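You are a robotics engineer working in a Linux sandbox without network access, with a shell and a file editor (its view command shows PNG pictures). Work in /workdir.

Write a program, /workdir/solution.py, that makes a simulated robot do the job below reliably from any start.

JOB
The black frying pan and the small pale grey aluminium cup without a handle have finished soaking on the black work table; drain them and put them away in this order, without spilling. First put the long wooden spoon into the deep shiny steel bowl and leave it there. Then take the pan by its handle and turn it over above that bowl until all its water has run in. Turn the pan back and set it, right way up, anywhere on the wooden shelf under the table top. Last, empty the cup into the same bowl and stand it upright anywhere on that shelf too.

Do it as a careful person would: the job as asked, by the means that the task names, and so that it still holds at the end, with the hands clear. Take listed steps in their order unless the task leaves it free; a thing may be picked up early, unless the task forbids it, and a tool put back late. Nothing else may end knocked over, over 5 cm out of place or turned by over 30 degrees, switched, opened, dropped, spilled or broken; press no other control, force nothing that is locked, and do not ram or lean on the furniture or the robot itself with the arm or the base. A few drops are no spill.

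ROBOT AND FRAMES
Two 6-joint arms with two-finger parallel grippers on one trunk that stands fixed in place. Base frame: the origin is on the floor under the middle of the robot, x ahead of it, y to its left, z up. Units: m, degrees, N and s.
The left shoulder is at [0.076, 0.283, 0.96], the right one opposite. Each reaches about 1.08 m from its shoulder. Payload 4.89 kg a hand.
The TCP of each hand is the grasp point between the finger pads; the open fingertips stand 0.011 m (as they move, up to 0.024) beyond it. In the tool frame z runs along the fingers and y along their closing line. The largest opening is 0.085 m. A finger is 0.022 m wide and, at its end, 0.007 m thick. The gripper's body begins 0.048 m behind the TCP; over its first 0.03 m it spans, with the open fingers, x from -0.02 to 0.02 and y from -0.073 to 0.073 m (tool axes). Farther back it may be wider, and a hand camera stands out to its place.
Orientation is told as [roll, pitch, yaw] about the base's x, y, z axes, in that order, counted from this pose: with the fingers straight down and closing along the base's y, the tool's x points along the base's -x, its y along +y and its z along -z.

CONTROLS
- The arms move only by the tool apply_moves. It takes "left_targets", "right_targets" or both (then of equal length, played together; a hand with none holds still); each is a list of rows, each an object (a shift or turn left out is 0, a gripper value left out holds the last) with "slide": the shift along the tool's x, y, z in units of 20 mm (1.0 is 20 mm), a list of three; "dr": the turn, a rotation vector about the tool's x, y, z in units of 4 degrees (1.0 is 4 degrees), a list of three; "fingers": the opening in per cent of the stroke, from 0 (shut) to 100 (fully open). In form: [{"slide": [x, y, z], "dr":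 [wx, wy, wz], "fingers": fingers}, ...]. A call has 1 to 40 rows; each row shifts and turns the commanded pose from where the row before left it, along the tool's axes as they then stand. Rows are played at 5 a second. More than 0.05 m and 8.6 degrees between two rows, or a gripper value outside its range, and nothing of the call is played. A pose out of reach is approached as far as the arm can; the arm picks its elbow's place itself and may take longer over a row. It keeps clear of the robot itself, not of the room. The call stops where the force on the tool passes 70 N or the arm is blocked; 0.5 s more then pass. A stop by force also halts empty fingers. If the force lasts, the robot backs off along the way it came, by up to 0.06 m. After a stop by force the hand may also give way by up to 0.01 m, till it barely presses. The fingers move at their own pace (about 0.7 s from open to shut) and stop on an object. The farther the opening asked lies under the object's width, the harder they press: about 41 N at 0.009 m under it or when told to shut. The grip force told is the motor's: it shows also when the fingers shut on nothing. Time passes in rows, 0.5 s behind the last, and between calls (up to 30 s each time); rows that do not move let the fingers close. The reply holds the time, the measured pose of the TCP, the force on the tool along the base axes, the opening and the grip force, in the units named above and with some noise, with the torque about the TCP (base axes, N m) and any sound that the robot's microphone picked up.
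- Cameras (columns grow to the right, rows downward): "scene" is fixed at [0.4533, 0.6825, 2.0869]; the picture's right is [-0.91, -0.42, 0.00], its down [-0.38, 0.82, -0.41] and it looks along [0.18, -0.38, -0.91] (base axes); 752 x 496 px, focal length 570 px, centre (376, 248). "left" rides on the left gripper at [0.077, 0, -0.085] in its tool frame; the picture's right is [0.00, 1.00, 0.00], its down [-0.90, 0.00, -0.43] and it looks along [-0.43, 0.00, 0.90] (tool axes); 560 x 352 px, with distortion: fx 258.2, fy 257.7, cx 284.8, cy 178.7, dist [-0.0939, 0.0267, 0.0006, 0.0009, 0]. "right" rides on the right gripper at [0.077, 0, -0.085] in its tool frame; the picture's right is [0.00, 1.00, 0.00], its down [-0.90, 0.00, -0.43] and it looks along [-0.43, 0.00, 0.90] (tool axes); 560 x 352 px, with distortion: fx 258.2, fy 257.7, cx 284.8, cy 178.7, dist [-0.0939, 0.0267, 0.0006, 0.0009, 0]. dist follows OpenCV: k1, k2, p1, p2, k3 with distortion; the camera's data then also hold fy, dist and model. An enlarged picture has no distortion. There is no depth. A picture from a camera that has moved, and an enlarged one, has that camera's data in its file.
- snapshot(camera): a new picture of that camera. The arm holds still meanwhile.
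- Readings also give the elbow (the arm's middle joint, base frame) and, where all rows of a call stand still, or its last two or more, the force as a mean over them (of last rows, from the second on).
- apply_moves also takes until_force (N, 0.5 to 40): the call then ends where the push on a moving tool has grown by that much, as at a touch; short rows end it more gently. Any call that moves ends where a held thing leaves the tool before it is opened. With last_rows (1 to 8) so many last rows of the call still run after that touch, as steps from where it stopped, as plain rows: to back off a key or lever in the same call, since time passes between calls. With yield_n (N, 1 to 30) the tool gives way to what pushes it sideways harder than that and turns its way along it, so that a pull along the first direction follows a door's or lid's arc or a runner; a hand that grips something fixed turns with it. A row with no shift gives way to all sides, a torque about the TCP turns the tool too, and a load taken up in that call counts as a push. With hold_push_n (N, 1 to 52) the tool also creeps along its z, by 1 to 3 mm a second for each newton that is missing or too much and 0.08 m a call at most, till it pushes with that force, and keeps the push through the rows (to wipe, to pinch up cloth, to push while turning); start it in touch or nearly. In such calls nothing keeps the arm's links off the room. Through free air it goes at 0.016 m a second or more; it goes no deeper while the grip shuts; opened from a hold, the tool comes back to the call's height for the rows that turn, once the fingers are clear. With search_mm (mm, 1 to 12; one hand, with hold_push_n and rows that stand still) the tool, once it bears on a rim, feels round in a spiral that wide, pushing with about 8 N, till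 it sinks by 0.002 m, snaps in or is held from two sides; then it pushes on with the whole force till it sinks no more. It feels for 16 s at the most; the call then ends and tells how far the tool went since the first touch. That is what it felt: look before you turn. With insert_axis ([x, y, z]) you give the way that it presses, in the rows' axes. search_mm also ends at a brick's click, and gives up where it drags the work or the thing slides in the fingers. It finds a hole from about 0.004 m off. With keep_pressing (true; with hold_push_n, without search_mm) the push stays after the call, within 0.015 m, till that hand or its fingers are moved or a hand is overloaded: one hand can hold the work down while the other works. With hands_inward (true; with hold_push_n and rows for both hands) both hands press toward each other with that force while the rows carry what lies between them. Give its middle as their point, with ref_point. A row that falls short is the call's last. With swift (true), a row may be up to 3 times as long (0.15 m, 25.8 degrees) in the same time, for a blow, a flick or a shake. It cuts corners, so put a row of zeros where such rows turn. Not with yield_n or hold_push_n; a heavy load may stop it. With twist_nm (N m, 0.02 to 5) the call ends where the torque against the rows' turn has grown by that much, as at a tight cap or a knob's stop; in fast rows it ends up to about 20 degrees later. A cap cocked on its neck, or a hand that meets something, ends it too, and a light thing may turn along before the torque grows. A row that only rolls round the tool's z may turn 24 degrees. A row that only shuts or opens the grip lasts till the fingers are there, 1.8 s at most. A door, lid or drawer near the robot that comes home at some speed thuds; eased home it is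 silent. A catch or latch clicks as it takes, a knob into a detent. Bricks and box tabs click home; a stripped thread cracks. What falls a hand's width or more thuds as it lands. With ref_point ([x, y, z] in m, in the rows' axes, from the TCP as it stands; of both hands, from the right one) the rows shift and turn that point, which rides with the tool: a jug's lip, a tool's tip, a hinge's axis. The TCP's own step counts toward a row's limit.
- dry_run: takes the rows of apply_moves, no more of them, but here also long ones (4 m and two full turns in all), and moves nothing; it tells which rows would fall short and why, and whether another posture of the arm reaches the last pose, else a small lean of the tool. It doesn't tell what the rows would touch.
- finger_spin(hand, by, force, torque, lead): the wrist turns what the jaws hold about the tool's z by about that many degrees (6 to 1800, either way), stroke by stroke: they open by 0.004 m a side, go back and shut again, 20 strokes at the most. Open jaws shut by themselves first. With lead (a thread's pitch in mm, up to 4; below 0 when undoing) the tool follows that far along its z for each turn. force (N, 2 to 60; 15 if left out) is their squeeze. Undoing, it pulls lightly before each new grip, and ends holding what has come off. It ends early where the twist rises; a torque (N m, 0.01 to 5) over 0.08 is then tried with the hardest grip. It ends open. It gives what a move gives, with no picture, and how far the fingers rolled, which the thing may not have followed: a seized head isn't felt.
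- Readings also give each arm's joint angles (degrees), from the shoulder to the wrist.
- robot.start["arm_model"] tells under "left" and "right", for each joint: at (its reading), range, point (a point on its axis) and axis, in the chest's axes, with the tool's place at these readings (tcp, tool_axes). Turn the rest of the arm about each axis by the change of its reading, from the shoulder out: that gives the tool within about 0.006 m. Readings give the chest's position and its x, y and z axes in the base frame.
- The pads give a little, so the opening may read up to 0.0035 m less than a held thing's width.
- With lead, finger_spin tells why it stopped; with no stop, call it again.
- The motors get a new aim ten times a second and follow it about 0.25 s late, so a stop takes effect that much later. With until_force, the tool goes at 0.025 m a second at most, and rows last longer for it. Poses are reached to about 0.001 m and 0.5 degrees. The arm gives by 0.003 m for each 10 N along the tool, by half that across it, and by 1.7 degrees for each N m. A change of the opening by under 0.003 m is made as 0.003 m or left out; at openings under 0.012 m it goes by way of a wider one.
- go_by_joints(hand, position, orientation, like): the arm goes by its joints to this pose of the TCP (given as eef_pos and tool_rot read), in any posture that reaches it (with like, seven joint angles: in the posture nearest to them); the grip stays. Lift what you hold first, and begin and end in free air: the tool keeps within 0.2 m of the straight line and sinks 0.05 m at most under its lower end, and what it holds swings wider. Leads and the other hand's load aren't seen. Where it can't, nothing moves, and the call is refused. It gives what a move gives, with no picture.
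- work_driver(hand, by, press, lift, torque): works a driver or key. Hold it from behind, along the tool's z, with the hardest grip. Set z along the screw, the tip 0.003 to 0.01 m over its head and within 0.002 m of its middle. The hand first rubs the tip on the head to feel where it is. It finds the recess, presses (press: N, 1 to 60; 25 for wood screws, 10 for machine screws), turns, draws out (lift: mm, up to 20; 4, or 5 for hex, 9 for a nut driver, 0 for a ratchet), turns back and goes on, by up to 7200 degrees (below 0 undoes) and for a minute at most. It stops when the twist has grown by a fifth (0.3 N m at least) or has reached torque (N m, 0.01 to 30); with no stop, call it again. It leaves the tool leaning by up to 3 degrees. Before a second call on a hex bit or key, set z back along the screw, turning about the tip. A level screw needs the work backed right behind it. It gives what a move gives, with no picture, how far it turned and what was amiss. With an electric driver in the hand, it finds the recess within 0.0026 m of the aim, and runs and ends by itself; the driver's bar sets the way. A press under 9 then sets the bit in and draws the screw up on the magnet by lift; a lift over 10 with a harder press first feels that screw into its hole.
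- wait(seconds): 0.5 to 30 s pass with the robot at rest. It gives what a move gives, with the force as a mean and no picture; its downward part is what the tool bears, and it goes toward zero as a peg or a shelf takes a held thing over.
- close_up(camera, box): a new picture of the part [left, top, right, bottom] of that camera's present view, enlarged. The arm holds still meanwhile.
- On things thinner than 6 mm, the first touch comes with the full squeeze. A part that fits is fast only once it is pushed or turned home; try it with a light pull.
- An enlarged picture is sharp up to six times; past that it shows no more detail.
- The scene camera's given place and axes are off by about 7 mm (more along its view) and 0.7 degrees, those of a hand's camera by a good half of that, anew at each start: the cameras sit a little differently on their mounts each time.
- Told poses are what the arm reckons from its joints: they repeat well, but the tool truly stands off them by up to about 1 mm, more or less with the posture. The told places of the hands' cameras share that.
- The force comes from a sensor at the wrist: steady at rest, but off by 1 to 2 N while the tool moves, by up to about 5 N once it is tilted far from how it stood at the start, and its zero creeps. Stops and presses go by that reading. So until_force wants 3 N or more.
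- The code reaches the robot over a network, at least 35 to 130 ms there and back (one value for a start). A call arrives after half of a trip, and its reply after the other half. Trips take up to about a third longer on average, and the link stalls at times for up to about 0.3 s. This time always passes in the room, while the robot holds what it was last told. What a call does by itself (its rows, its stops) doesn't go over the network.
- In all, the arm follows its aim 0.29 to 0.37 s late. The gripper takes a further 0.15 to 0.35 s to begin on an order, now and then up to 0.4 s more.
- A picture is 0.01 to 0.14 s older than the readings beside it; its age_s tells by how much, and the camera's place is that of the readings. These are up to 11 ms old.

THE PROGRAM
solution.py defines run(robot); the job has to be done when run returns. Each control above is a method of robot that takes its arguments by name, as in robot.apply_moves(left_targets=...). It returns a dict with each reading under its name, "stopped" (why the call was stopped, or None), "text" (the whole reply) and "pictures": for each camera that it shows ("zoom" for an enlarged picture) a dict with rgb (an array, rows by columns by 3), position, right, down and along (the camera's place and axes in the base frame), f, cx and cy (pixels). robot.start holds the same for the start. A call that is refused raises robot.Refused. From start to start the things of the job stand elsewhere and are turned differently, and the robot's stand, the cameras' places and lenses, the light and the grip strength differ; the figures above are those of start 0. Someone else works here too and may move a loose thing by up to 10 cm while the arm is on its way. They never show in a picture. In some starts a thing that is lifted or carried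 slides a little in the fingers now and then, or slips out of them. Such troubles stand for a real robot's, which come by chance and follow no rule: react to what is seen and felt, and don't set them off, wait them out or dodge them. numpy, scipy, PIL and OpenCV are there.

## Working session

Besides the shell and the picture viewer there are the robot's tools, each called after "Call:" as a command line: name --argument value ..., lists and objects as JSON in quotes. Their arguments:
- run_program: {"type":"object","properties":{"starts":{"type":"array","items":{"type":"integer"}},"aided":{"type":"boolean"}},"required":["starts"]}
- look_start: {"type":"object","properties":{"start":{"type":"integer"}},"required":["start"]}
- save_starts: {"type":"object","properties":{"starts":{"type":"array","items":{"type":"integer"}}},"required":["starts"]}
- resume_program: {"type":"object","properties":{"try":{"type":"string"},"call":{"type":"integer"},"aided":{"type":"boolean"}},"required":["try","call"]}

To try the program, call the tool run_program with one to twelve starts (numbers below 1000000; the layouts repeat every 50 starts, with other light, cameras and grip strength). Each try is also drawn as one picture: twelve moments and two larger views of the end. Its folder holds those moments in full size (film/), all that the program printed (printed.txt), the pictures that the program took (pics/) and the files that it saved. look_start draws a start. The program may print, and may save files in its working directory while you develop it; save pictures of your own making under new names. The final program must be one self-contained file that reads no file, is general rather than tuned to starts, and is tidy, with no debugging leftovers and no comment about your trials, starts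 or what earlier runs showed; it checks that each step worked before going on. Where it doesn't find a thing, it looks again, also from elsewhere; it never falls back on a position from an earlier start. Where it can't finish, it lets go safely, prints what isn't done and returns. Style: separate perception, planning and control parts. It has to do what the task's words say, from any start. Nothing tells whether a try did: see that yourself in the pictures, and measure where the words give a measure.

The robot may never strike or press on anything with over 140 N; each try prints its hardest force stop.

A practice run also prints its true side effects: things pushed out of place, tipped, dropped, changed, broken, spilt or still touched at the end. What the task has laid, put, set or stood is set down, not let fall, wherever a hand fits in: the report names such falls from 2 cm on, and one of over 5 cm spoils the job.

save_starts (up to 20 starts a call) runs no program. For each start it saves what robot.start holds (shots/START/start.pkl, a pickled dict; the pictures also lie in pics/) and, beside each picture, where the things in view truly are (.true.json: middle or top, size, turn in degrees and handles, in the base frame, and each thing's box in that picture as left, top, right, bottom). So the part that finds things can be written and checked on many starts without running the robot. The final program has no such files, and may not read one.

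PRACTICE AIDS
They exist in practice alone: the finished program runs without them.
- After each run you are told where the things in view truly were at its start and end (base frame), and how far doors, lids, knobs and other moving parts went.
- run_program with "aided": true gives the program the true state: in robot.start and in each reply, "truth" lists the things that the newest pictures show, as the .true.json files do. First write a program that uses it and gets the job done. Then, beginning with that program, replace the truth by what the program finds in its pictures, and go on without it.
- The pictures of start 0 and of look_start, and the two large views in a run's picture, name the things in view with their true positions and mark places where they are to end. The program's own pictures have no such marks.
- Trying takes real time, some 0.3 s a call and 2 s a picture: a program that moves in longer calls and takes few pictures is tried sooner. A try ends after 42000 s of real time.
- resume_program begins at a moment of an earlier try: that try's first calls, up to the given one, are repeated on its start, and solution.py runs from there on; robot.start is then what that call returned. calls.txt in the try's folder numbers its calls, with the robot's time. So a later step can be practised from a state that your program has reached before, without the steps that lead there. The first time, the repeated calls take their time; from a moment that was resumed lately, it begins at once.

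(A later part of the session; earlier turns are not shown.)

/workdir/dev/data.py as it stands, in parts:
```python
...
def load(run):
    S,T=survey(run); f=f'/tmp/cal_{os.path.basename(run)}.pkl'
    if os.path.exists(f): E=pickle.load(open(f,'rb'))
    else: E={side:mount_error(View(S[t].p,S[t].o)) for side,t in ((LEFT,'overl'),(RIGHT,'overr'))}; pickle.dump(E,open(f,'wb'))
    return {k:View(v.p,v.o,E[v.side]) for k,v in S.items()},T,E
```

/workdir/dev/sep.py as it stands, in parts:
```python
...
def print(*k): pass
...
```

```bash
cd /workdir; python3 - <<'E'
import json,glob
for s in (0,1,2,3,5,32,45):
    f=sorted(glob.glob(f'shots/{s}/**/*scene*.true.json',recursive=True))[0]
    d=json.load(open(f))
    items=d if isinstance(d,list) else d.get('things',d)
    print(s)
    for t in items:
        if s==45 or any(k in t.get('name','') for k in ('pan','bowl','cup','spoon')):
            print('  ',{k:v for k,v in t.items() if k!='box'})
E
ls shots/45 shots/45/pics; cat dev/mock.py
```

```text
0
   {'name': 'wooden spoon', 'centre': [0.731, 0.5, 0.984], 'size': [0.299, 0.048, 0.016], 'yaw': -90.0, 'tilt': 12, 'foot_top_z': [0.969, 0.999], 'handles': [[0.732, 0.559, 0.983]]}
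   {'name': 'deep steel bowl', 'centre': [0.679, 0.142, 0.978], 'size': [0.17, 0.17, 0.101], 'yaw': 111.0, 'tilt': 0, 'foot_top_z': [0.928, 1.029]}
   {'name': 'frying pan', 'centre': [0.818, 0.5, 0.971], 'size': [0.456, 0.28, 0.086], 'yaw': 0.0, 'tilt': 0, 'foot_top_z': [0.928, 1.014], 'handles': [[0.977, 0.5, 0.992]]}
   {'name': 'aluminium cup', 'centre': [0.671, -0.114, 0.968], 'size': [0.084, 0.084, 0.08], 'yaw': -49.0, 'tilt': 0, 'foot_top_z': [0.928, 1.008]}
1
   {'name': 'wooden spoon', 'centre': [0.731, 0.5, 0.984], 'size': [0.299, 0.048, 0.016], 'yaw': -90.0, 'tilt': 12, 'foot_top_z': [0.969, 0.999], 'handles': [[0.731, 0.56, 0.983]]}
   {'name': 'deep steel bowl', 'centre': [0.708, 0.163, 0.978], 'size': [0.17, 0.17, 0.101], 'yaw': -46.0, 'tilt': 0, 'foot_top_z': [0.928, 1.029]}
   {'name': 'frying pan', 'centre': [0.818, 0.5, 0.971], 'size': [0.456, 0.28, 0.086], 'yaw': 0.0, 'tilt': 0, 'foot_top_z': [0.928, 1.014], 'handles': [[0.977, 0.5, 0.992]]}
   {'name': 'aluminium cup', 'centre': [0.748, -0.147, 0.968], 'size': [0.084, 0.084, 0.08], 'yaw': -123.0, 'tilt': 0, 'foot_top_z': [0.928, 1.008]}
2
   {'name': 'wooden spoon', 'centre': [0.731, 0.5, 0.984], 'size': [0.299, 0.048, 0.016], 'yaw': -90.0, 'tilt': 12, 'foot_top_z': [0.969, 0.999], 'handles': [[0.732, 0.559, 0.983]]}
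   {'name': 'deep steel bowl', 'centre': [0.788, 0.199, 0.978], 'size': [0.17, 0.17, 0.101], 'yaw': 88.0, 'tilt': 0, 'foot_top_z': [0.928, 1.029]}
   {'name': 'frying pan', 'centre': [0.818, 0.5, 0.971], 'size': [0.456, 0.28, 0.086], 'yaw': 0.0, 'tilt': 0, 'foot_top_z': [0.928, 1.014], 'handles': [[0.977, 0.5, 0.992]]}
   {'name': 'aluminium cup', 'centre': [0.727, -0.016, 0.968], 'size': [0.084, 0.084, 0.08], 'yaw': -63.0, 'tilt': 0, 'foot_top_z': [0.928, 1.008]}
3
   {'name': 'wooden spoon', 'centre': [0.731, 0.5, 0.984], 'size': [0.299, 0.048, 0.016], 'yaw': -90.0, 'tilt': 12, 'foot_top_z': [0.969, 0.999], 'handles': [[0.732, 0.559, 0.983]]}
   {'name': 'deep steel bowl', 'centre': [0.717, 0.196, 0.978], 'size': [0.17, 0.17, 0.101], 'yaw': 155.0, 'tilt': 0, 'foot_top_z': [0.928, 1.029]}
   {'name': 'frying pan', 'centre': [0.818, 0.5, 0.971], 'size': [0.456, 0.28, 0.086], 'yaw': 0.0, 'tilt': 0, 'foot_top_z': [0.928, 1.014], 'handles': [[0.977, 0.5, 0.992]]}
   {'name': 'aluminium cup', 'centre': [0.657, -0.13, 0.968], 'size': [0.084, 0.084, 0.08], 'yaw': 71.0, 'tilt': 0, 'foot_top_z': [0.928, 1.008]}
5
   {'name': 'wooden spoon', 'centre': [0.731, 0.6, 0.984], 'size': [0.299, 0.048, 0.016], 'yaw': -90.0, 'tilt': 12, 'foot_top_z': [0.969, 0.999], 'handles': [[0.732, 0.659, 0.983]]}
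   {'name': 'deep steel bowl', 'centre': [0.718, 0.218, 0.978], 'size': [0.17, 0.17, 0.101], 'yaw': 104.0, 'tilt': 0, 'foot_top_z': [0.928, 1.029]}
   {'name': 'frying pan', 'centre': [0.818, 0.6, 0.971], 'size': [0.456, 0.28, 0.086], 'yaw': 0.0, 'tilt': 0, 'foot_top_z': [0.928, 1.014], 'handles': [[0.977, 0.6, 0.992]]}
   {'name': 'aluminium cup', 'centre': [0.615, 0.044, 0.968], 'size': [0.084, 0.084, 0.08], 'yaw': -175.0, 'tilt': 0, 'foot_top_z': [0.928, 1.008]}
32
   {'name': 'wooden spoon', 'centre': [0.731, 0.7, 0.984], 'size': [0.299, 0.048, 0.016], 'yaw': -90.0, 'tilt': 12, 'foot_top_z': [0.969, 0.999], 'handles': [[0.732, 0.759, 0.983]]}
   {'name': 'deep steel bowl', 'centre': [0.79, 0.426, 0.978], 'size': [0.17, 0.17, 0.101], 'yaw': 76.0, 'tilt': 0, 'foot_top_z': [0.928, 1.029]}
   {'name': 'frying pan', 'centre': [0.818, 0.7, 0.971], 'size': [0.456, 0.28, 0.086], 'yaw': 0.0, 'tilt': 0, 'foot_top_z': [0.928, 1.014], 'handles': [[0.978, 0.7, 0.992]]}
   {'name': 'aluminium cup', 'centre': [0.666, 0.182, 0.968], 'size': [0.084, 0.084, 0.08], 'yaw': 175.0, 'tilt': 0, 'foot_top_z': [0.928, 1.008]}
45
   {'name': 'wooden spoon', 'centre': [0.731, -0.3, 0.984], 'size': [0.299, 0.048, 0.016], 'yaw': -90.0, 'tilt': 12, 'foot_top_z': [0.969, 0.999], 'handles': [[0.731, -0.24, 0.983]]}
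   {'name': 'deep steel bowl', 'centre': [0.679, -0.61, 0.978], 'size': [0.17, 0.17, 0.101], 'yaw': 178.0, 'tilt': 0, 'foot_top_z': [0.928, 1.029]}
   {'name': 'frying pan', 'centre': [0.818, -0.3, 0.971], 'size': [0.456, 0.28, 0.086], 'yaw': 0.0, 'tilt': 0, 'foot_top_z': [0.928, 1.014], 'handles': [[0.977, -0.3, 0.992]]}
   {'name': 'aluminium cup', 'centre': [0.756, -0.914, 0.968], 'size': [0.084, 0.084, 0.08], 'yaw': 102.0, 'tilt': 0, 'foot_top_z': [0.928, 1.008]}
shots/45:
pics
start.pkl

shots/45/pics:
000_left.json
000_left.png
000_left.true.json
000_right.json
000_right.png
000_right.true.json
000_scene.json
000_scene.png
000_scene.true.json
"""Kinematic stand-in for the robot: tests planning and recovery logic offline. usage: mock.py mode k..."""
import pickle,time,json,glob,sys,io,contextlib,traceback
for f in ('a_head','b_perception','c_model','d_plan','e_control','f_job'): exec(compile(open(f'/workdir/src/{f}.py').read(),f,'exec'))
np.set_printoptions(suppress=True,precision=3,linewidth=220)
def layout(k):
    T={}
    for f in glob.glob(f'/workdir/shots/{k}/pics/*.true.json'):
        for t in json.load(open(f))['things']: T[t['name'].split()[-1]]=t
    return T
class Refused(Exception): pass
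class Mock:
    Refused=Refused
    def __init__(s,seed,mode):
        s.rng=rng=np.random.default_rng(seed); k=seed%50; s.mode=mode
        s.start=pickle.load(open(f'/workdir/shots/{k}/start.pkl','rb')); T=layout(k)
        s.off=off=round((T.get('pan') or T['spoon'])['centre'][1]-0.5,1)
        b,c=np.array(T['bowl']['centre'][:2]),np.array(T['cup']['centre'][:2])
        if 'o' in mode: s.off=off=rng.choice([-0.2,-0.1,0.1,0.2,0.3])
        if 'r' in mode:
            while 1:
                b=np.array([rng.uniform(0.64,0.82),off+rng.uniform(0.11,0.25)]); c=np.array([rng.uniform(0.61,0.81),off+rng.uniform(-0.19,0.24)])
                if np.linalg.norm(b-c)>0.145 and np.linalg.norm(b-(0.73,0.5+off))>0.25: break
        s.P={PAN:shift(0.73,0.5+off,0.976),BOWL:shift(*b,1.029),CUP:shift(*c,1.008),SPOON:shift(0.731,0.35+off,0.985)@turn(Z,90)}
        s.desc=f'off{off} b{b-(0,off)} c{c-(0,off)}'
        s.reading=s.start; s.H={d:Control.pose(s,d) for d in BOTH}; s.arms={d:ArmModel(s.start,d) for d in BOTH}
        s.o={d:STROKE for d in BOTH}; s.grip={}; s.t=0; s.n=0; s.log=[]; s.worst={}; s.poured=[]; s.inbowl=False; s.cpu=time.process_time()
        s.move=s.slip=None
        if 'm' in mode: s.move=[[BOWL,BOWL,CUP,PAN,SPOON][rng.integers(5)],rng.uniform(0.15,0.35),rng.integers(3),False]
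        if 's' in mode: s.slip=([SPOON,CUP,PAN][rng.integers(3)],rng.uniform(0.01,0.05))
        if s.slip and s.slip[0] is SPOON: s.slip=(SPOON,rng.uniform(0.01,0.25))
    def read(s,d,name): return np.array(s.reading[f'{d}_{name}'])
    def say(s,*a): s.log.append(f'#{s.n} '+' '.join(map(str,a)))
    def dry_run(s,**kw): return {'text':'every row is in reach'}
    def reply(s,stopped=None,text=''):
        s.n+=1; r={'stopped':stopped,'t':s.t,'text':text}; th=s.thing()
        for d in BOTH:
            up=th is PAN and (place(s.P[PAN])[2]>0.98 or 0.4755<place(s.P[PAN])[2]<0.9)
            r.update({f'{d}_eef_pos':place(s.H[d]).copy(),f'{d}_tool_rot':Rotation.from_matrix((s.H[d]@FINGERS_DOWN)[:3,:3]).as_euler('xyz',degrees=True),
              f'{d}_opening':s.o[d],f'{d}_grasp_force':40 if d in s.grip or s.o[d]==0 else 0,f'{d}_wrist_force':[0,0,-5*up],f'{d}_joint angles':np.insert(s.arms[d].joints(s.H[d][None])[0],2,0)})
        return r
    def thing(s): return next((g[0] for g in s.grip.values()),None)
    def room(s):
        R=Room(s.arms,s.H); R.obstacles['table']=box([0.57,-2,0.888],[2,2,0.928]); R.add_shelf(s.shelf())
        R.obstacles['glass']=drum(np.array([0.88,0.06+s.off,1.01]),0.03)
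        for v in (PAN,BOWL,CUP): R.add_vessel(v,s.P[v])
        R.add_spoon(s.P[SPOON]); return R
    def shelf(s): return Shelf(0.72,0.11+s.off,1.08+s.off,[((0.84,0.65+s.off),(2,1.06+s.off))])
    def centre(s,th): return place(s.P[th]@shift(0.15 if th is SPOON else 0))
    def disturb(s):
        if not s.move: return
        th,dist,count,near=s.move
        pts=[place(h) for h in s.H.values()]+([s.centre(s.thing())] if s.thing() not in(None,th) else [])
        now=min(np.linalg.norm(p-s.centre(th)) for p in pts)<dist+(0.1 if th is PAN else 0)
        s.move[3]=now
        if not now or near or s.thing() is th or s.centre(th)[2]<0.9 or (th is SPOON and s.inbowl): return
        s.move[2]-=1
        if count>(2 if th is BOWL else 1 if th is PAN else 0)*0 and th in(BOWL,PAN): return
        for _ in range(200):
            a=s.rng.uniform(0,6.28); d=s.rng.uniform(0.04,0.1)*np.array([np.cos(a),np.sin(a),0]); c=s.centre(th)+d
            if th is SPOON:
                if np.linalg.norm(d)>0.06: continue
            elif not(0.57+th.foot_radius+0.01<c[0]<0.89-th.radius*0.8) or any(np.linalg.norm((c-s.centre(v))[:2])<v.radius+th.radius+0.01 for v in(PAN,BOWL,CUP) if v is not th and s.centre(v)[2]>0.9): continue
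            s.P[th]=moved(s.P[th],d)
            if (th is BOWL and s.inbowl) or (th is PAN and not s.inbowl and s.thing() is None): s.P[SPOON]=moved(s.P[SPOON],d)
            s.say('MOVED',getattr(th,'name','spoon'),d,'dist',round(dist,2)); break
        s.move=None
    def drop(s,th):
        p=s.P[th]
        if th is SPOON:
            tip=place(p)-place(s.P[BOWL]); s.inbowl=np.hypot(*tip[:2])<0.06 and tip[2]<-0.05
            if s.inbowl: s.P[th]=spoon_in_bowl(s.P[BOWL],heading(p),41.5)
            else:
                c=s.centre(th); s.P[th]=shift(*c[:2],0.985 if np.linalg.norm((c-s.centre(PAN))[:2])<0.1 else 0.936)@turn(Z,heading(p))@shift(-0.15)
        else:
            q=standing(th,p); s.P[th]=q
            if abs(place(p)[2]-place(q)[2])>0.01: s.say('fell',th.name,round(place(p)[2]-place(q)[2],3))
    def fingers(s,d,o):
        if o>0:
            th=s.grip.pop(d,(None,))[0]; s.o[d]=o
            if th is not None and not s.grip: s.drop(th)
            return
        s.o[d]=0.0
        for th in (SPOON,PAN,CUP):
            q=inverse(s.P[th])@s.H[d]; x,y,z=place(q); w=None
            if th is SPOON and 0.09<x<0.29 and np.hypot(y,z)<0.024: w=0.011
            if th is PAN and 0.16<x<0.32 and np.linalg.norm(place(q)-handle_point(x))<0.016: w=0.024 if x>0.25 else 0.024 if q[2,2]<-0.7 else 0.0195
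            if th is CUP and -0.06<z<0: w=0.076 if np.hypot(x,y)<0.015 else 0.002 if abs(np.hypot(x,y)-0.04)<0.012 else None
            if w: s.o[d]=w; s.grip[d]=(th,q)
    def apply_moves(s,until_force=None,**kw):
        rows={k.split('_')[0]:v for k,v in kw.items()}; n=len(next(iter(rows.values()))); assert 0<n<=40 and all(len(r)==n for r in rows.values())
        s.t+=0.5
        for r in sum(rows.values(),[]):
            if np.linalg.norm(r.get('slide',0))*0.02>0.05 or np.linalg.norm(r.get('dr',0))*4>8.6: s.say('REFUSED'); raise Refused('row too long')
        for i in range(n):
            s.t+=0.2
            for d in rows:
                r=rows[d][i]
                if 'fingers' in r and i==0: s.fingers(d,r['fingers']/100*STROKE)
                new=s.H[d]@shift(*np.array(r.get('slide',[0,0,0]))*0.02)@spin(np.radians(np.array(r.get('dr',[0,0,0]))*4))
                J=s.arms[d].joints(np.array([s.H[d],new])); L=s.arms[d].limits
                if difference(s.arms[d].tool_poses(J)[1],new)[0]>0.003 or np.any(J[1]<L[:,0]) or np.any(J[1]>L[:,1]) or np.abs(J[1]-J[0]).max()>35:
                    s.say('UNREACHABLE',d,place(new),J.round(0).tolist()); return s.reply(None,'out of reach')
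                s.H[d]=new
            th=s.thing(); load=None; name=getattr(th,'name','spoon')
            if th is not None:
                d=next(iter(s.grip)); s.P[th]=s.H[d]@inverse(s.grip[d][1]); p=s.P[th]
                load=carry_points(p[None],np.outer(np.linspace(0,0.3,8),X) if th is SPOON else outline(th))
                if th is not SPOON and p[2,2]<np.cos(np.radians(25)) and th not in s.poured:
                    rim=carry_points(p,ring(th.radius,0,180)); miss=np.linalg.norm((rim[rim[:,2].argmin()]-place(s.P[BOWL]))[:2]); s.poured.append(th)
                    if miss>0.035: s.say('SPILT',name,round(miss,3))
                if s.slip and th is s.slip[0] and s.centre(th)[2]-(0.985 if th is SPOON else 0.928+th.height)>s.slip[1]:
                    s.say('SLIP',name); s.slip=None
                    for d in s.grip: s.o[d]=0.0
                    s.grip={}; s.drop(th); return s.reply('the held thing left the tool')
                floor=0.936 if th is SPOON else 0.928 if place(p)[2]>0.9 else 0.425
                if th is SPOON and not np.linalg.norm((place(p)-place(s.P[BOWL]))[:2])<0.07 and abs(p[2,0])<0.2: floor=0.985
                if until_force and load[0,:,2].min()<floor+0.001: return s.reply('force')
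            if 'slide' in next(iter(rows.values()))[i]:
                M=s.room().margins({d:s.H[d][None] for d in rows},load,(name,) if th else (),('table','shelf')+(('bowl',) if th is not PAN or s.P[PAN][2,2]<0.99 else ())+(('pan',) if th is SPOON else ()))
                for key,v in M.items():
                    if key[1] in('joints',): continue
                    near={'pan':PAN,'cup':CUP,'spoon':SPOON}.get(key[1])
                    if key[0]!='load' and near and abs(s.o[key[0]])>0.02 and min(np.linalg.norm(place(s.H[key[0]])-q) for q in carry_points(s.P[near],np.array([[0.18,0,0],[0.3,0,0.03]] if near is PAN else [[0.135,0,0]] if near is SPOON else [[0,0,-0.02]])))<(0.085 if near is CUP else 0.05): continue
                    if key==(LEFT,'pan') and (th is SPOON or not s.inbowl) or key==(LEFT,'bowl') and (th is SPOON or s.inbowl and np.linalg.norm(place(s.H[LEFT])-s.centre(SPOON))<0.08): continue
                    if v[0]<s.worst.get(key,(0.004,))[0]: s.worst[key]=(round(float(v[0]),3),s.n)
            s.disturb()
        return s.reply()
    def go_by_joints(s,hand,position,orientation,like):
        p=shift(*position); p[:3,:3]=Rotation.from_euler('xyz',orientation,degrees=True).as_matrix(); s.H[hand]=p@FINGERS_DOWN; s.arms[hand].flipped=like[5]<0; s.t+=12; return s.reply()
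    def wait(s,seconds): s.t+=seconds; return s.reply()
    def snapshot(s,camera):
        c=s.H[camera]@CAMERA; s.n+=1; return {'pictures':{camera:{**s.start['pictures'][camera],'position':place(c),'right':c[:3,0],'down':c[:3,1],'along':c[:3,2]}}}
    def close_up(s,camera,box): s.n+=1; return {'pictures':{'zoom':s.start['pictures'][SCENE]}}
def visible(views,pts,need=0.25): return max(look_up(v.free,v.pixels(pts[None])).mean() for v in views)>need
def noise(k): return shift(*M.rng.normal(0,k,2),0)
def find_vessel(views,v,guess,places,reach=0.125):
    p=M.P[v]
    if np.all(np.abs(place(p)-place(guess))<np.r_[np.ones(2)*reach+0.01,0.012]) and visible(views,carry_points(p,ring(v.radius))): return noise(0.001)@(p if v is PAN else shift(*place(p)))
def spoon_seen(views): return visible(views,carry_points(M.P[SPOON],np.outer(np.linspace(0,0.3,20),X)))
def find_lying_spoon(views,middle,reach,pan): return M.P[SPOON] if not M.inbowl and spoon_seen(views) and np.all(np.abs(M.centre(SPOON)[:2]-middle[:2])<reach) else None
def fit_spoon(views,g): return M.P[SPOON] if spoon_seen(views) and difference(g[0],M.P[SPOON])[0]<0.025 else None
def find_spoon_in_bowl(views,bowl,pan,hs): return M.P[SPOON] if M.inbowl and spoon_seen(views) and difference(bowl,M.P[BOWL])[0]<0.02 else None
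def cup_grip_now(view,tool,grip): return grip
def pan_slip(view,pan): return np.eye(4)
mount_error=lambda v:np.eye(4); aim_error=lambda v,p:np.eye(4); find_table_edge=lambda v:0.57+M.rng.uniform(-0.002,0.008); find_shelf=lambda v,e:M.shelf()
_best=best
def best(what,options,margin,*a,**k):
    options=list(options)
    try: return _best(what,options,margin,*a,**k)
    except Trouble:
        o=max(options,key=margin); seen=[]; orig=Room.margins
        def m(s,*a,**k): r=orig(s,*a,**k); seen.append(r); return r
        Room.margins=m; v=margin(o); Room.margins=orig
        w=min(seen,key=least); key=min(w,key=lambda q:w[q].min()); M.say(f'noroom {what} {v:.3f}','/'.join(key),f'{w[key].min():.3f}@{w[key].argmin()}/{len(w[key])}'); raise
_ch=Planner.choose_pan_grips
def _c(s,p): _ch(s,p); M.G=[g is s.pan_grips for g in PAN_GRIPS].index(True); M.log[:]=[l for l in M.log if 'noroom' not in l or M.G==1]
Planner.choose_pan_grips=_c
def go(arg):
    global M
    M=Mock(*arg); out=io.StringIO(); t=time.process_time()
    class O:
        def write(s,x):
            if x.strip() and not x.startswith('Done'): M.say(x.strip()[:70])
    try:
        with contextlib.redirect_stdout(O()): run(M)
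    except Exception: M.say(traceback.format_exc()[-900:])
    ok=M.inbowl and M.poured==[PAN,CUP] and all(place(M.P[v])[2]<0.6 for v in(PAN,CUP)) and not any('SPILT' in l or 'Not done' in l for l in M.log)
    log=[l for i,l in enumerate(M.log) if l.split(' ',1)[1] not in [x.split(' ',1)[1] for x in M.log[:i]]]
    return ok,bool(log or M.worst),f"{arg[0]} G{getattr(M,'G',None)} {'ok' if ok else 'FAIL'} {M.desc} t{M.t:.0f} cpu{time.process_time()-t:.0f} {' '.join('/'.join(k)+str(v) for k,v in M.worst.items())} "+' | '.join(log[:9])
if __name__=='__main__':
    from multiprocessing import Pool
    mode=sys.argv[1]; ks=sum([list(range(*map(int,a.split('-')))) if '-' in a else [int(a)] for a in sys.argv[2:]],[]); good=0
    with Pool(2) as p:
        for ok,note,text in p.imap(go,[(k,mode) for k in ks]):
            good+=ok
            if not ok or 'v' in mode or (note and 'q' not in mode): print(text,flush=True)
    print(good,'of',len(ks))
```

View /workdir/shots/45/pics/000_scene.png

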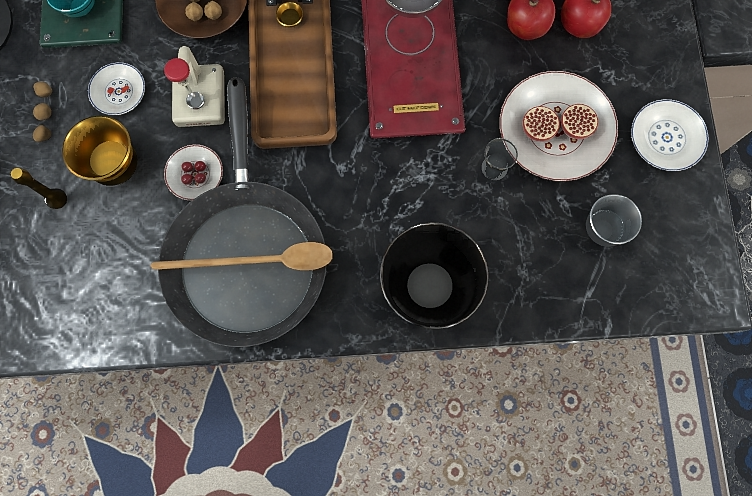

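```bash
cd /workdir; ls runs | tail -14; ls runs/052_start45 runs/052_start45/pics; cat runs/052_start45/printed.txt; cat /tmp/mock_*.txt
```

```text
051_start1538
051_start1589
052_start40
052_start41
052_start42
052_start43
052_start44
052_start45
052_start46
052_start47
052_start48
052_start49
054_start40
054_start43
runs/052_start45:
calls.txt
film
film.png
pics
printed.txt
solution.py

runs/052_start45/pics:
000_left.json
000_left.png
000_right.json
000_right.png
000_scene.json
000_scene.png
002_left.json
002_left.png
003_right.json
003_right.png
006_left.json
006_left.png
007_right.json
007_right.png
009_left.json
009_left.png
010_right.json
010_right.png
Trouble: there is no room to watch the bowl
Trouble: there is no room to watch the bowl
Trouble: there is no room to watch the bowl
Trouble: there is no room to watch the bowl
Not done: find the shelf; put the spoon into the bowl; drain the pan and set it on the shelf; empty the cup and stand it on the shelf
80 of 80
112 G1 FAIL off0.2 b[0.661 0.228] c[ 0.77  -0.183] t14 cpu30  #11 noroom stand the pan on the shelf -0.017 right/stand -0.017@0/3 | #11 noroom turn the pan 0.006 left/joints 0.008@0/5 | #11 Trouble: there is no room to turn the pan | #20 Not done: put the spoon into the bowl; drain the pan and set it on the
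59 of 60
402 G1 FAIL off0.2 b[0.645 0.132] c[ 0.758 -0.032] t39 cpu47  #11 noroom stand the pan on the shelf -0.017 right/stand -0.017@0/3 | #32 noroom turn the pan 0.008 left/table 0.008@1/5 | #32 Trouble: there is no room to turn the pan | #45 Not done: drain the pan and set it on the shelf; empty the cup and sta
403 G1 FAIL off0.2 b[0.697 0.245] c[ 0.785 -0.187] t41 cpu26  #11 noroom turn the pan 0.008 right/table 0.009@1/5 | #33 noroom turn the pan 0.007 right/table 0.007@1/5 | #33 noroom turn the pan 0.008 left/table 0.008@1/5 | #33 Trouble: there is no room to turn the pan | #51 Not done: drain the pan and set it on the shelf; empty 
404 G1 FAIL off0.3 b[0.721 0.153] c[ 0.721 -0.015] t437 cpu126  #11 noroom stand the pan on the shelf -0.067 right/stand -0.067@0/3 | #11 noroom stand the pan on the shelf 0.000 load/right leg 0.000@0/3 | #83 Trouble: there is no room to stand the pan on the shelf | #176 Not done: drain the pan and set it on the shelf; empty the
405 G0 FAIL off-0.1 b[0.677 0.208] c[0.786 0.07 ] t40 cpu26  #32 Trouble: there is no room to move the left arm | #44 noroom move the left arm 0.007 left/joints 0.007@29/30 | #44 Not done: drain the pan and set it on the shelf; empty the cup and sta
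406 G1 FAIL off0.3 b[0.771 0.249] c[0.79 0.09] t14 cpu16  #11 noroom turn the pan 0.002 left/joints 0.002@0/5 | #11 noroom turn the pan -0.020 right/joints -0.020@1/5 | #11 noroom turn the pan over -0.020 right/joints -0.020@6/13 | #11 Trouble: there is no room to turn the pan over | #20 Not done: put the spoon into the bowl; dr
407 G0 FAIL off-0.2 b[0.686 0.247] c[ 0.709 -0.159] t13 cpu18  #11 Trouble: there is no room to slide the pan | #20 noroom slide the pan -0.008 left/joints -0.008@0/20 | #20 Not done: put the spoon into the bowl; drain the pan and set it on the
408 G0 FAIL off-0.1 b[0.7   0.248] c[0.719 0.003] t41 cpu26  #32 Trouble: there is no room to move the left arm | #46 noroom move the left arm 0.007 left/joints 0.007@29/30 | #46 Not done: drain the pan and set it on the shelf; empty the cup and sta
409 G1 FAIL off-0.2 b[0.704 0.111] c[ 0.784 -0.108] t13 cpu16  #11 noroom turn the pan over -0.020 left/joints -0.020@0/13 | #11 Trouble: there is no room to turn the pan over | #20 Not done: put the spoon into the bowl; drain the pan and set it on the
410 G0 FAIL off-0.1 b[0.798 0.23 ] c[ 0.701 -0.012] t41 cpu25  #32 Trouble: there is no room to move the left arm | #45 noroom move the left arm 0.007 left/joints 0.007@29/30 | #45 Not done: drain the pan and set it on the shelf; empty the cup and sta
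411 G0 FAIL off-0.1 b[0.703 0.187] c[ 0.738 -0.161] t40 cpu25  #32 Trouble: there is no room to move the left arm | #44 noroom move the left arm 0.006 left/joints 0.006@29/30 | #44 Not done: drain the pan and set it on the shelf; empty the cup and sta
412 G1 FAIL off0.3 b[0.81  0.199] c[0.616 0.138] t14 cpu19  #11 noroom turn the pan 0.007 right/table 0.007@1/5 | #11 noroom turn the pan 0.005 left/joints 0.005@0/5 | #11 Trouble: there is no room to turn the pan | #20 Not done: put the spoon into the bowl; drain the pan and set it on the
413 G0 FAIL off-0.1 b[0.728 0.114] c[0.626 0.24 ] t40 cpu25  #32 Trouble: there is no room to move the left arm | #44 noroom move the left arm 0.007 left/joints 0.007@29/30 | #44 Not done: drain the pan and set it on the shelf; empty the cup and sta
414 G1 FAIL off0.3 b[0.739 0.187] c[0.711 0.01 ] t300 cpu153  #11 noroom turn the pan 0.006 right/table 0.006@1/5 | #11 noroom stand the pan on the shelf 0.000 load/right leg 0.000@0/3 | #79 Trouble: the pan does not come within reach of both hands | #226 Not done: drain the pan and set it on the shelf; empty the cup and sta
415 G0 FAIL off-0.1 b[0.807 0.14 ] c[ 0.693 -0.058] t42 cpu25  #32 Trouble: there is no room to move the left arm | #46 noroom move the left arm 0.007 left/joints 0.007@29/30 | #46 Not done: drain the pan and set it on the shelf; empty the cup and sta
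417 G0 FAIL off-0.2 b[0.718 0.223] c[0.689 0.076] t13 cpu17  #11 Trouble: there is no room to slide the pan | #20 noroom slide the pan -0.008 left/joints -0.008@0/20 | #20 Not done: put the spoon into the bowl; drain the pan and set it on the
421 G0 FAIL off-0.2 b[0.677 0.148] c[ 0.778 -0.157] t13 cpu17  #11 Trouble: there is no room to slide the pan | #20 noroom slide the pan -0.008 left/joints -0.008@0/20 | #20 Not done: put the spoon into the bowl; drain the pan and set it on the
422 G0 FAIL off-0.1 b[0.764 0.168] c[ 0.659 -0.122] t41 cpu25  #32 Trouble: there is no room to move the left arm | #45 noroom move the left arm 0.007 left/joints 0.007@29/30 | #45 Not done: drain the pan and set it on the shelf; empty the cup and sta
424 G0 FAIL off-0.1 b[0.749 0.118] c[ 0.756 -0.044] t42 cpu25  #32 Trouble: there is no room to move the left arm | #45 noroom move the left arm 0.007 left/joints 0.007@29/30 | #45 Not done: drain the pan and set it on the shelf; empty the cup and sta
425 G0 FAIL off-0.1 b[0.693 0.212] c[0.748 0.077] t40 cpu25  #32 Trouble: there is no room to move the left arm | #45 noroom move the left arm 0.007 left/joints 0.007@29/30 | #45 Not done: drain the pan and set it on the shelf; empty the cup and sta
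426 G1 FAIL off-0.2 b[0.697 0.134] c[ 0.761 -0.111] t13 cpu25  #11 noroom turn the pan over 0.007 right/joints 0.007@0/13 | #11 noroom slide the pan -0.008 left/joints -0.008@0/20 | #11 Trouble: there is no room to slide the pan | #20 Not done: put the spoon into the bowl; drain the pan and set it on the
427 G1 FAIL off0.3 b[0.813 0.22 ] c[ 0.743 -0.039] t14 cpu15  #11 noroom turn the pan 0.005 right/table 0.005@1/5 | #11 noroom turn the pan 0.008 left/table 0.008@1/5 | #11 noroom turn the pan over -0.020 right/joints -0.020@6/13 | #11 Trouble: there is no room to turn the pan over | #20 Not done: put the spoon into the bowl; dr
428 G0 FAIL off-0.1 b[0.743 0.234] c[0.631 0.087] t40 cpu26  #32 Trouble: there is no room to move the left arm | #45 noroom move the left arm 0.007 left/joints 0.007@29/30 | #45 Not done: drain the pan and set it on the shelf; empty the cup and sta
429 G0 FAIL off-0.2 b[0.648 0.207] c[0.788 0.007] t13 cpu17  #11 Trouble: there is no room to slide the pan | #20 noroom slide the pan -0.008 left/joints -0.008@0/20 | #20 Not done: put the spoon into the bowl; drain the pan and set it on the
7 of 30
40 of 40
```

```bash
cd /workdir; cat src/b_perception.py
```

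```text
# ================================================================================================
# Perception: the known shape of a thing is laid over the pictures and moved till it fits best
# ================================================================================================
def blurred(image, sigma):
    return cv2.GaussianBlur(image, (0, 0), sigma)


def edge_map(rgb):
    """Strength of edges and thin lines relative to their surroundings, with their direction as a doubled angle."""
    gy, gx = np.gradient(blurred(np.log(rgb.mean(2) + 15), 0.7))
    (gxy, gxx), gyy = np.gradient(2 * gx), np.gradient(2 * gy, axis=0)
    energy = gx ** 2 + gy ** 2 + gxx ** 2 + gyy ** 2 + 2 * gxy ** 2
    directed = np.dstack([gx ** 2 - gy ** 2 + gxx ** 2 - gyy ** 2, 2 * (gx * gy + gxy * (gxx + gyy))])
    return directed / (energy + blurred(energy, 5) + 1e-4)[..., None]


def colour_cast(rgb):
    """The gains that light and camera give the colours, told by a picture of mostly grey things."""
    tones = np.log(blurred(rgb.astype(np.float32), 1) + 8)
    return np.exp(np.median(tones - tones.mean(2, keepdims=True), axis=(0, 1)))


def tints(rgb):
    """Warmth (red over blue) and hue (0 is red, 1 yellow) of colours, whatever their brightness."""
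    red, green, blue = np.moveaxis(np.log(blurred(rgb, 0.6) + 8), 2, 0)
    return red - blue, (green - blue) / np.maximum(red - blue, 0.05)


def wood_map(rgb):
    """How much the colour is that of wood, from 0 to 1."""
    warmth, hue = tints(rgb)
    return np.clip((warmth - 0.15) / 0.35, 0, 1) * np.clip((0.3 - np.abs(hue - 0.57)) / 0.12, 0, 1)


def look_up(image, pixels):
    return cv2.remap(image, pixels, None, cv2.INTER_LINEAR)


def level_grid(xs, ys, z):
    return np.dstack(np.broadcast_arrays(xs[:, None], ys, z))


def told_camera(picture):
    camera = shift(*picture['position'])
    camera[:3, :3] = np.transpose([picture[name] for name in ('right', 'down', 'along')])
    return camera


class View:
    """A picture in which points of the room can be looked up. The error is the camera's pose in its told frame."""

    def __init__(self, picture, error=np.eye(4)):
        self.picture, self.maps = picture, {}
        self.rgb = picture['rgb'].astype(np.float32)
        camera = told_camera(picture) @ error
        self.axes, self.eye = camera[:3, :3].T, place(camera)
        self.free = np.pad(np.ones(np.subtract(self.rgb.shape[:2], 4), np.float32), 2)

    def pixels(self, points):
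        local = ((points - self.eye) @ self.axes.T).astype(np.float32)
        depth = np.maximum(local[..., 2], 0.4 * np.linalg.norm(local, axis=-1))
        x, y = local[..., 0] / depth, local[..., 1] / depth
        k1, k2, p1, p2, k3 = self.picture.get('dist', [0] * 5)
        r2 = x * x + y * y
        gain = 1 + r2 * (k1 + r2 * (k2 + r2 * k3))
        u = self.picture['f'] * (x * gain + 2 * p1 * x * y + p2 * (r2 + 2 * x * x))
        v = self.picture.get('fy', self.picture['f']) * (y * gain + 2 * p2 * x * y + p1 * (r2 + 2 * y * y))
        pixels = np.stack([u + self.picture['cx'], v + self.picture['cy']], -1)
        return np.where(local[..., 2:] > 0, pixels, -1).astype(np.float32)

    def hide(self, points):
        """Leave out the part of the picture that a body with these corners covers."""
        pixels = self.pixels(points)
        if np.all(pixels != -1):
            cv2.fillConvexPoly(self.free, cv2.convexHull(pixels.astype(np.int32)), 0)

    def hide_spheres(self, middles, radii, target):
        """Leave out what those of the spheres cover that are nearer than the target."""
        distances = np.linalg.norm(middles - self.eye, axis=1)
        for pixel, radius, distance in zip(self.pixels(middles), radii, distances):
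            if np.all(pixel != -1) and 2 * radius < distance < np.linalg.norm(target - self.eye):
                cv2.circle(self.free, pixel.astype(int).tolist(), int(self.picture['f'] * radius / distance), 0, -1)

    def map(self, kind, blur):
        blur = round(2 * np.clip(blur, 0.5, 10)) / 2
        if (kind, blur) not in self.maps:
            self.maps[kind, blur] = blurred(kind(self.rgb), blur)
        return self.maps[kind, blur]

    def scale(self, points):
        """Pixels to the metre at these points."""
        return self.picture['f'] / np.linalg.norm(np.reshape(points, (-1, 3))[::7].mean(0) - self.eye)


class HandView(View):
    """A hand camera's picture without its colour cast, less what the hand's own fingers cover."""

    def __init__(self, picture, error, opening, cast=1.0):
        super().__init__(picture, error)
        self.rgb = (self.rgb + 8) / cast - 8
        self.tool = told_camera(picture) @ inverse(CAMERA)
        gap, tip = opening / 2, 0.024 - 0.013 * (opening / STROKE) ** 2
        finger = list(product((-0.013, 0.013), (gap - 0.003, gap + 0.011), (tip - 0.045, tip + 0.003)))
        linkage = [*product((-0.016, 0.016), (gap, gap + 0.025), (tip - 0.04,)),
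                   *product((-0.02, 0.02), (0.01, 0.075), (-0.06,))]
        for part, side in product((finger, linkage), (1, -1)):
            self.hide(carry_points(self.tool, np.array(part) * (1, side, 1)))


class Edges:
    """A shape of short pieces of edge, from lines given as (points, radii). A radius marks one side of a round rod."""

    def __init__(self, *lines):
        self.ends = np.vstack([points[1:] for points, _ in lines])
        self.middles = np.vstack([(points[1:] + points[:-1]) / 2 for points, _ in lines])
        self.radii = np.concatenate([np.broadcast_to(radii, len(points) - 1) for points, radii in lines])[:, None]

    def evidence(self, view, poses, slack):
        """For each pose and piece: how well the picture agrees, and whether it shows that place."""
        points = carry_points(poses, self.middles)
        along = carry_points(poses, self.ends) - points
        if self.radii.any():
            points += self.radii * unit(np.cross(along, points - view.eye))
        pixels = view.pixels(points)
        du, dv = np.moveaxis(view.pixels(points + 0.2 * along) - pixels, -1, 0)
        edges = look_up(view.map(edge_map, slack * view.scale(points)), pixels)
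        agreement = (edges[..., 0] * (dv * dv - du * du) - edges[..., 1] * 2 * du * dv) / (du * du + dv * dv + 1e-9)
        return agreement, look_up(view.free, pixels)


class Wood:
    """A long wooden shape, from its half widths along its x: wood lies just inside its outline, and none outside."""

    def __init__(self, half_widths, length):
        self.points = np.array([(x, side * y) for x, y in half_widths for side in (1, -1)] + [(0, 0), (length, 0)] * 2)
        self.outward = np.array([(0, side) for _ in half_widths for side in (1, -1)] + [(-1, 0), (1, 0)] * 2)

    def evidence(self, view, poses, slack):
        origins, along = place(poses)[:, None], poses[:, None, :3, 0]
        across, scale = unit(np.cross(along, origins - view.eye)), view.scale(place(poses @ shift(SPOON_LENGTH / 2)))
        inner, outer = (view.pixels(origins + along * part[:, :1] + across * part[:, 1:]) for part in (
            self.points - 0.003 * self.outward, self.points + max(0.003, 2.5 / scale) * self.outward))
        wood = view.map(wood_map, max(slack, 0.0015) * scale)
        return look_up(wood, inner) - look_up(wood, outer), look_up(view.free, inner)


def circle(radius, count):
    return ring(radius, 0.0, count)[np.arange(count + 1) % count], 0.0


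def segment(start, end, count):
    return np.linspace(start, end, count + 1), 0.0


def handle_lines():
    """Both sides of the pan's handle, and the step from its bright neck to its black grip."""
    reaches = np.r_[np.linspace(0.144, 0.165, 5), np.linspace(0.175, 0.305, 14)]
    axis = np.array([handle_point(reach) for reach in reaches])
    radii = np.interp(reaches[1:], (0.165, 0.175, 0.26), (0.0095, 0.012, 0.015))
    return (axis, radii), (axis, -radii), segment(axis[4] + (0, -0.008, 0.006), axis[4] + (0, 0.008, 0.006), 4)


RIM_LINES = {PAN: circle(PAN.radius, 72), BOWL: circle(BOWL.radius - 0.0015, 64), CUP: circle(CUP.radius - 0.0005, 48)}
RIMS = {vessel: Edges(line) for vessel, line in RIM_LINES.items()}
HANDLE, WHOLE_PAN = Edges(*handle_lines()), Edges(RIM_LINES[PAN], *handle_lines())
SPOON = Wood([(x, 0.024 * np.sqrt(1 - (x / 0.0425 - 1) ** 2)) for x in np.linspace(0.007, 0.078, 8)]
             + [(x, SPOON_RADIUS) for x in np.linspace(0.1, SPOON_LENGTH - 0.007, 12)], SPOON_LENGTH)
LEAST_FIT = {PAN: 0.17, BOWL: 0.23, CUP: 0.3, HANDLE: 0.12, SPOON: 0.3}
# A thing counts as moved when it lies this far from where it was, and it must fit this much better to be taken so.
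MOVED, DOUBT = 0.015, 0.06


def match(views, shape, poses, slack=0.0):
    """Mean evidence for the shape at each pose; what is hardly in view scores low."""
    scores = []
    for chunk in np.array_split(poses, len(poses) // 4000 + 1):
        agreement, seen = np.swapaxes([shape.evidence(view, chunk, slack) for view in views], 0, 1)
        scores.append((agreement * seen).sum((0, 2)) / (seen.sum((0, 2)) + 0.3 * seen.shape[2]))
    return np.concatenate(scores)


def climb(score, values, spans, slack):
    """Refine values on ever finer grids. score takes rows of values and the slack (m) that the grid leaves."""
    grid = np.array(list(product((0, -1, 1), repeat=len(values)))) * spans
    for scale in 0.65 ** np.arange(8):
        for _ in range(3):
            options = values + grid * scale
            choice = score(options, slack * scale).argmax()
            values = options[choice]
            if choice == 0:
                break
    return values, score(values[None], 0.0)[0]


def peaks(options, scores, apart, count):
    """The best few options that lie apart from each other."""
    scores = scores.copy()
    for _ in range(count):
        if np.isfinite(scores.max()):
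            option = options[scores.argmax()]
            scores[np.linalg.norm(options[:, :2] - option[:2], axis=1) < apart] = -np.inf
            yield option


def mount_error(view):
    """The error of a hand's camera, told by the pale sides of the open fingers."""
    lines = []
    for side in (1, -1):
        corners = [(0.011, side * (STROKE / 2 + y), z)
                   for y, z in ((0.0014, 0.008), (0.0065, 0.008), (0.0065, -0.0265), (0.0014, -0.0265))]
        lines += [segment(corners[k - 1], corners[k], 3 if k % 2 else 7) for k in range(4)]
    fingers = Edges(*lines)

    def score(errors, slack):
        return fingers.evidence(view, view.tool @ shift(*-errors.T), slack)[0].mean(1)
    errors = np.array(list(product(*(np.arange(-most, most + 1) * 0.001 for most in (10, 10, 14)))))
    error, fit = climb(score, errors[score(errors, 0.0005).argmax()], 0.0006, 0.0004)
    return inverse(CAMERA) @ shift(*error * (fit > 0.3)) @ CAMERA


def aim_error(view, places):
    """The error of the scene camera, told by the vessels whose places the hands' cameras have measured."""
    camera = told_camera(view.picture)

    def errors(values):
        return spin(np.radians(values[:, :3])) @ shift(z=values[:, 3])

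    def score(values, slack):
        changes = camera @ inverse(errors(values)) @ inverse(camera)
        fits = [match([view], shape, changes @ places[vessel], slack) for vessel, shape in {**RIMS, PAN: WHOLE_PAN}.items()]
        return np.mean(fits, axis=0) - values ** 2 @ (0.003, 0.003, 0.005, 20)
    angles = np.arange(-2.1, 2.11, 0.15)
    options = np.array(list(product(angles, angles, (-0.8, 0, 0.8), (0,))))
    values, fit = climb(score, options[score(options, 0.0025).argmax()], (0.1, 0.1, 0.3, 0.008), 0.002)
    aim_error.fit = fit, values
    return errors(values[None])[0]


def find_table_edge(view):
    """Where the black table begins, seen from before and above it."""
    xs = view.eye[0] + np.arange(-0.05, 0.3, 0.001)
    pixels = view.pixels(level_grid(xs, view.eye[1] + np.linspace(-0.3, 0.3, 120), TABLE_TOP - TABLE_THICKNESS))
    profile = np.median(np.log(look_up(view.rgb, pixels).mean(2) + 15), axis=1)
    fall = np.convolve(profile, np.r_[[-1] * 8, [1] * 8] / 8, 'valid') + np.array(
        [np.median(profile[:k + 8]) - np.median(profile[k + 8:]) for k in range(len(xs) - 15)])
    return xs[fall.argmax() + 8] if fall.max() > 0.5 else None


@dataclass(frozen=True)
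class Shelf:
    front: float
    right: float
    left: float
    taken: list      # the near right and far left corners of each thing that stands on it


def find_shelf(view, edge):
    """The bare wood under the table, seen from before and above its edge; or None."""
    xs, ys = view.eye[0] + np.arange(0.15, 0.7, 0.005), view.eye[1] + np.arange(-0.8, 0.8, 0.005)
    pixels = view.pixels(level_grid(xs, ys, SHELF_TOP))
    rgb = blurred(look_up(view.rgb, pixels), 1)
    (warmth, hue), wooden = tints(rgb), wood_map(rgb) > 0.5
    if wooden.mean() < 0.08:
        return None
    bare = (warmth > np.median(warmth[wooden]) - 0.18) & (np.abs(hue - np.median(hue[wooden])) < 0.13)
    bare = cv2.medianBlur(bare.astype(np.uint8), 5) > 0
    first = np.argmax(bare.sum(1) > 0.6 * bare.sum(1).max())
    _, parts, stats, _ = cv2.connectedComponentsWithStats(bare[first + 2:first + 12].astype(np.uint8))
    columns = np.flatnonzero((parts == 1 + stats[1:, cv2.CC_STAT_AREA].argmax()).mean(0) > 0.7)[2:-2]
    if len(columns) < 80 or xs[first] < edge + 0.02:
        return None
    blocked = (~bare & (look_up(view.free, pixels) > 0.5))[first + 4:, columns]
    _, _, stats, _ = cv2.connectedComponentsWithStats(blocked.astype(np.uint8))
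    taken = [((xs[first + 4 + top], ys[columns[left]]), (2.0, ys[columns[left + width - 1]]))
             for left, top, width, _, area in stats[1:] if area > 30 and width > 3]
    lower_edge = (view.eye[2] - SHELF_TOP + SHELF_THICKNESS) / (view.eye[2] - SHELF_TOP)
    return Shelf(view.eye[0] + (xs[first] - view.eye[0]) * lower_edge, ys[columns[0]], ys[columns[-1]], taken)


def looks_white(views, vessel, pose):
    inside = carry_points(pose, np.vstack([ring(vessel.radius * part, 0.0, 12) for part in (0.3, 0.6, 0.85)]))[None]
    for view in views:
        pixels = view.pixels(inside)
        tones = look_up(view.rgb, pixels).mean(2)[look_up(view.free, pixels) > 0.9]
        if len(tones) > 12 and np.median(tones) > 0.8 * np.percentile(view.rgb.mean(2), 90):
            return True
    return False


def spots_near(middle, reach):
    """A level grid round a place: a disc, or a rectangle where the reach is given for x and y."""
    offsets = np.array(list(product(*(np.arange(-part, part + 1e-6, 0.005) for part in np.ones(2) * reach))))
    return np.array(middle[:2]) + offsets[np.linalg.norm(offsets, axis=1) <= np.linalg.norm(reach)]


def find_vessel(views, vessel, guess, places, reach=0.125):
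    """Pose of an upright vessel at the guess's height, within reach of it and not inside another vessel; or None."""
    def poses(values):
        return shift(values[:, 0], values[:, 1], place(guess)[2]) @ turn(Z, values[:, 2:].sum(1))

    def scorer(shape):
        return lambda values, slack: match(views, shape, poses(values), slack)

    def refined(spot):
        values, fit = climb(scorer(RIMS[vessel]), spot, 0.003, 0.002)
        if vessel is PAN and fit > 0.7 * LEAST_FIT[PAN]:
            turns = np.array([[*values, angle] for angle in range(360)])
            angle = turns[scorer(HANDLE)(turns, 0.002).argmax()]
            values, fit = climb(scorer(WHOLE_PAN), angle, (0.002, 0.002, 0.7), 0.0015)
            fit *= scorer(HANDLE)(values[None], 0.0)[0] > LEAST_FIT[HANDLE]
        pose = poses(values[None])[0]
        fit *= not (vessel is BOWL and looks_white(views, vessel, pose))
        return fit - DOUBT * (difference(guess, pose)[0] > MOVED), pose
    spots = spots_near(place(guess), reach)
    for other in RIMS.keys() & places.keys() - {vessel}:
        spots = spots[np.linalg.norm(np.insert(spots, 2, place(guess)[2], 1) - place(places[other]), axis=1)
                      > max(other.radius, vessel.radius)]
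    fit, pose = max(map(refined, peaks(spots, scorer(RIMS[vessel])(spots, 0.0025), 0.02, 5)), key=lambda entry: entry[0])
    find_vessel.fit = fit
    return pose if fit > LEAST_FIT[vessel] else None


def spoon_poses(values):
    """Poses for rows of (x, y, z of its middle, heading, rise of its shaft)."""
    return shift(*values[:, :3].T) @ turn(Z, values[:, 3]) @ turn(Y, -values[:, 4]) @ shift(-SPOON_LENGTH / 2)


def fit_spoon(views, guesses):
    """The pose near one of these that fits the spoon best, or None. Height and rise change only for good reason."""
    def refined(guess):
        def score(values, slack):
            return match(views, SPOON, spoon_poses(values), slack) - np.abs(values - guess) @ (0, 0, 3, 0, 0.006)
        return climb(score, guess, (0.004, 0.004, 0.004, 2, 2), 0.003)
    if not len(guesses):
        return None
    guesses = np.c_[place(guesses @ shift(SPOON_LENGTH / 2)), heading(guesses), np.degrees(np.arcsin(guesses[:, 2, 0]))]
    scores = match(views, SPOON, spoon_poses(guesses), 0.003)
    values, fit = max(map(refined, peaks(guesses, scores, 0.015, 3)), key=lambda entry: entry[1])
    fit_spoon.fit = fit
    return spoon_poses(values[None])[0] if fit > LEAST_FIT[SPOON] else None


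def find_lying_spoon(views, middle, reach, pan):
    """The spoon across the pan's rim or on the table beside it, with its middle within reach of this place."""
    spots = spots_near(middle, reach)
    on_pan = np.linalg.norm(spots - place(pan)[:2], axis=1) < PAN.radius
    spots = np.c_[spots, TABLE_TOP + 0.008 + PAN.height * on_pan]

    def thin_wood(view):
        return look_up(view.map(wood_map, 0.5) - view.map(wood_map, 0.012 * view.scale(spots)), view.pixels(spots[None]))[0]
    spots = spots[np.max([thin_wood(view) for view in views], axis=0) > 0.2]
    values = np.array([(*spot, angle, 0) for spot in spots for angle in range(0, 360, 4)])
    return fit_spoon(views, spoon_poses(values)) if len(spots) else None


def find_spoon_in_bowl(views, bowl, pan, headings):
    """The spoon with its head down in the bowl, or None, also where it fits better lying beside the bowl."""
    angles, rises = np.array(list(product(headings, (37, 42, 47)))).T
    spoon = fit_spoon(views, shift(*place(bowl)) @ turn(Z, angles) @ shift(-0.033, 0, 0.012 - BOWL.height) @ turn(Y, -rises))
    if spoon is None:
        return None
    tip, lying = place(spoon) - place(bowl), find_lying_spoon(views, place(bowl), 0.3, pan)
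    rivalled = lying is not None and match(views, SPOON, np.array([spoon, lying])).argmax() == 1
    return spoon if np.hypot(*tip[:2]) < 0.07 and tip[2] < -0.04 and not rivalled else None


def pan_slip(view, pan):
    """How far the pan's middle has shifted from this pose, as its handle may swing sideways between the pads; or None."""
    def slips(values):
        end = shift(HANDLE_END - 0.025)
        return shift(*place(shift(values[:, 1]) @ end @ turn(Z, values[:, 0]) @ inverse(end)).T)

    def score(values, slack):
        return match([view], RIMS[PAN], pan @ slips(values), slack) - np.abs(values) @ (0.003, 3)
    options = np.array(list(product(np.arange(-8, 20.1, 0.5), np.arange(-4, 5) * 0.003)))
    values, fit = climb(score, options[score(options, 0.0015).argmax()], (0.3, 0.0015), 0.001)
    pan_slip.fit = fit, values
    return slips(values[None])[0] if fit > LEAST_FIT[PAN] else None


def cup_grip_now(view, tool, grip):
    """What has become of this grip, as the tapered cup may slide up or swing between the pads; or None."""
    def poses(values):
        return tool @ shift(values[:, 0], 0, values[:, 1]) @ turn(Y, values[:, 2]) @ inverse(grip)

    def score(values, slack):
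        return match([view], RIMS[CUP], poses(values), slack) - np.abs(values) @ (1.5, 3, 0.002)
    options = np.array(list(product(np.arange(-4, 9) * 0.003, np.arange(-4, 5) * 0.003, np.arange(-6, 7) * 2.5)))
    values, _ = climb(score, options[score(options, 0.0015).argmax()], (0.0015, 0.0015, 1.2), 0.001)
    cup = poses(values[None])
    cup_grip_now.fit = match([view], RIMS[CUP], cup)[0], values
    return inverse(cup[0]) @ tool if match([view], RIMS[CUP], cup)[0] > 0.22 else None
```

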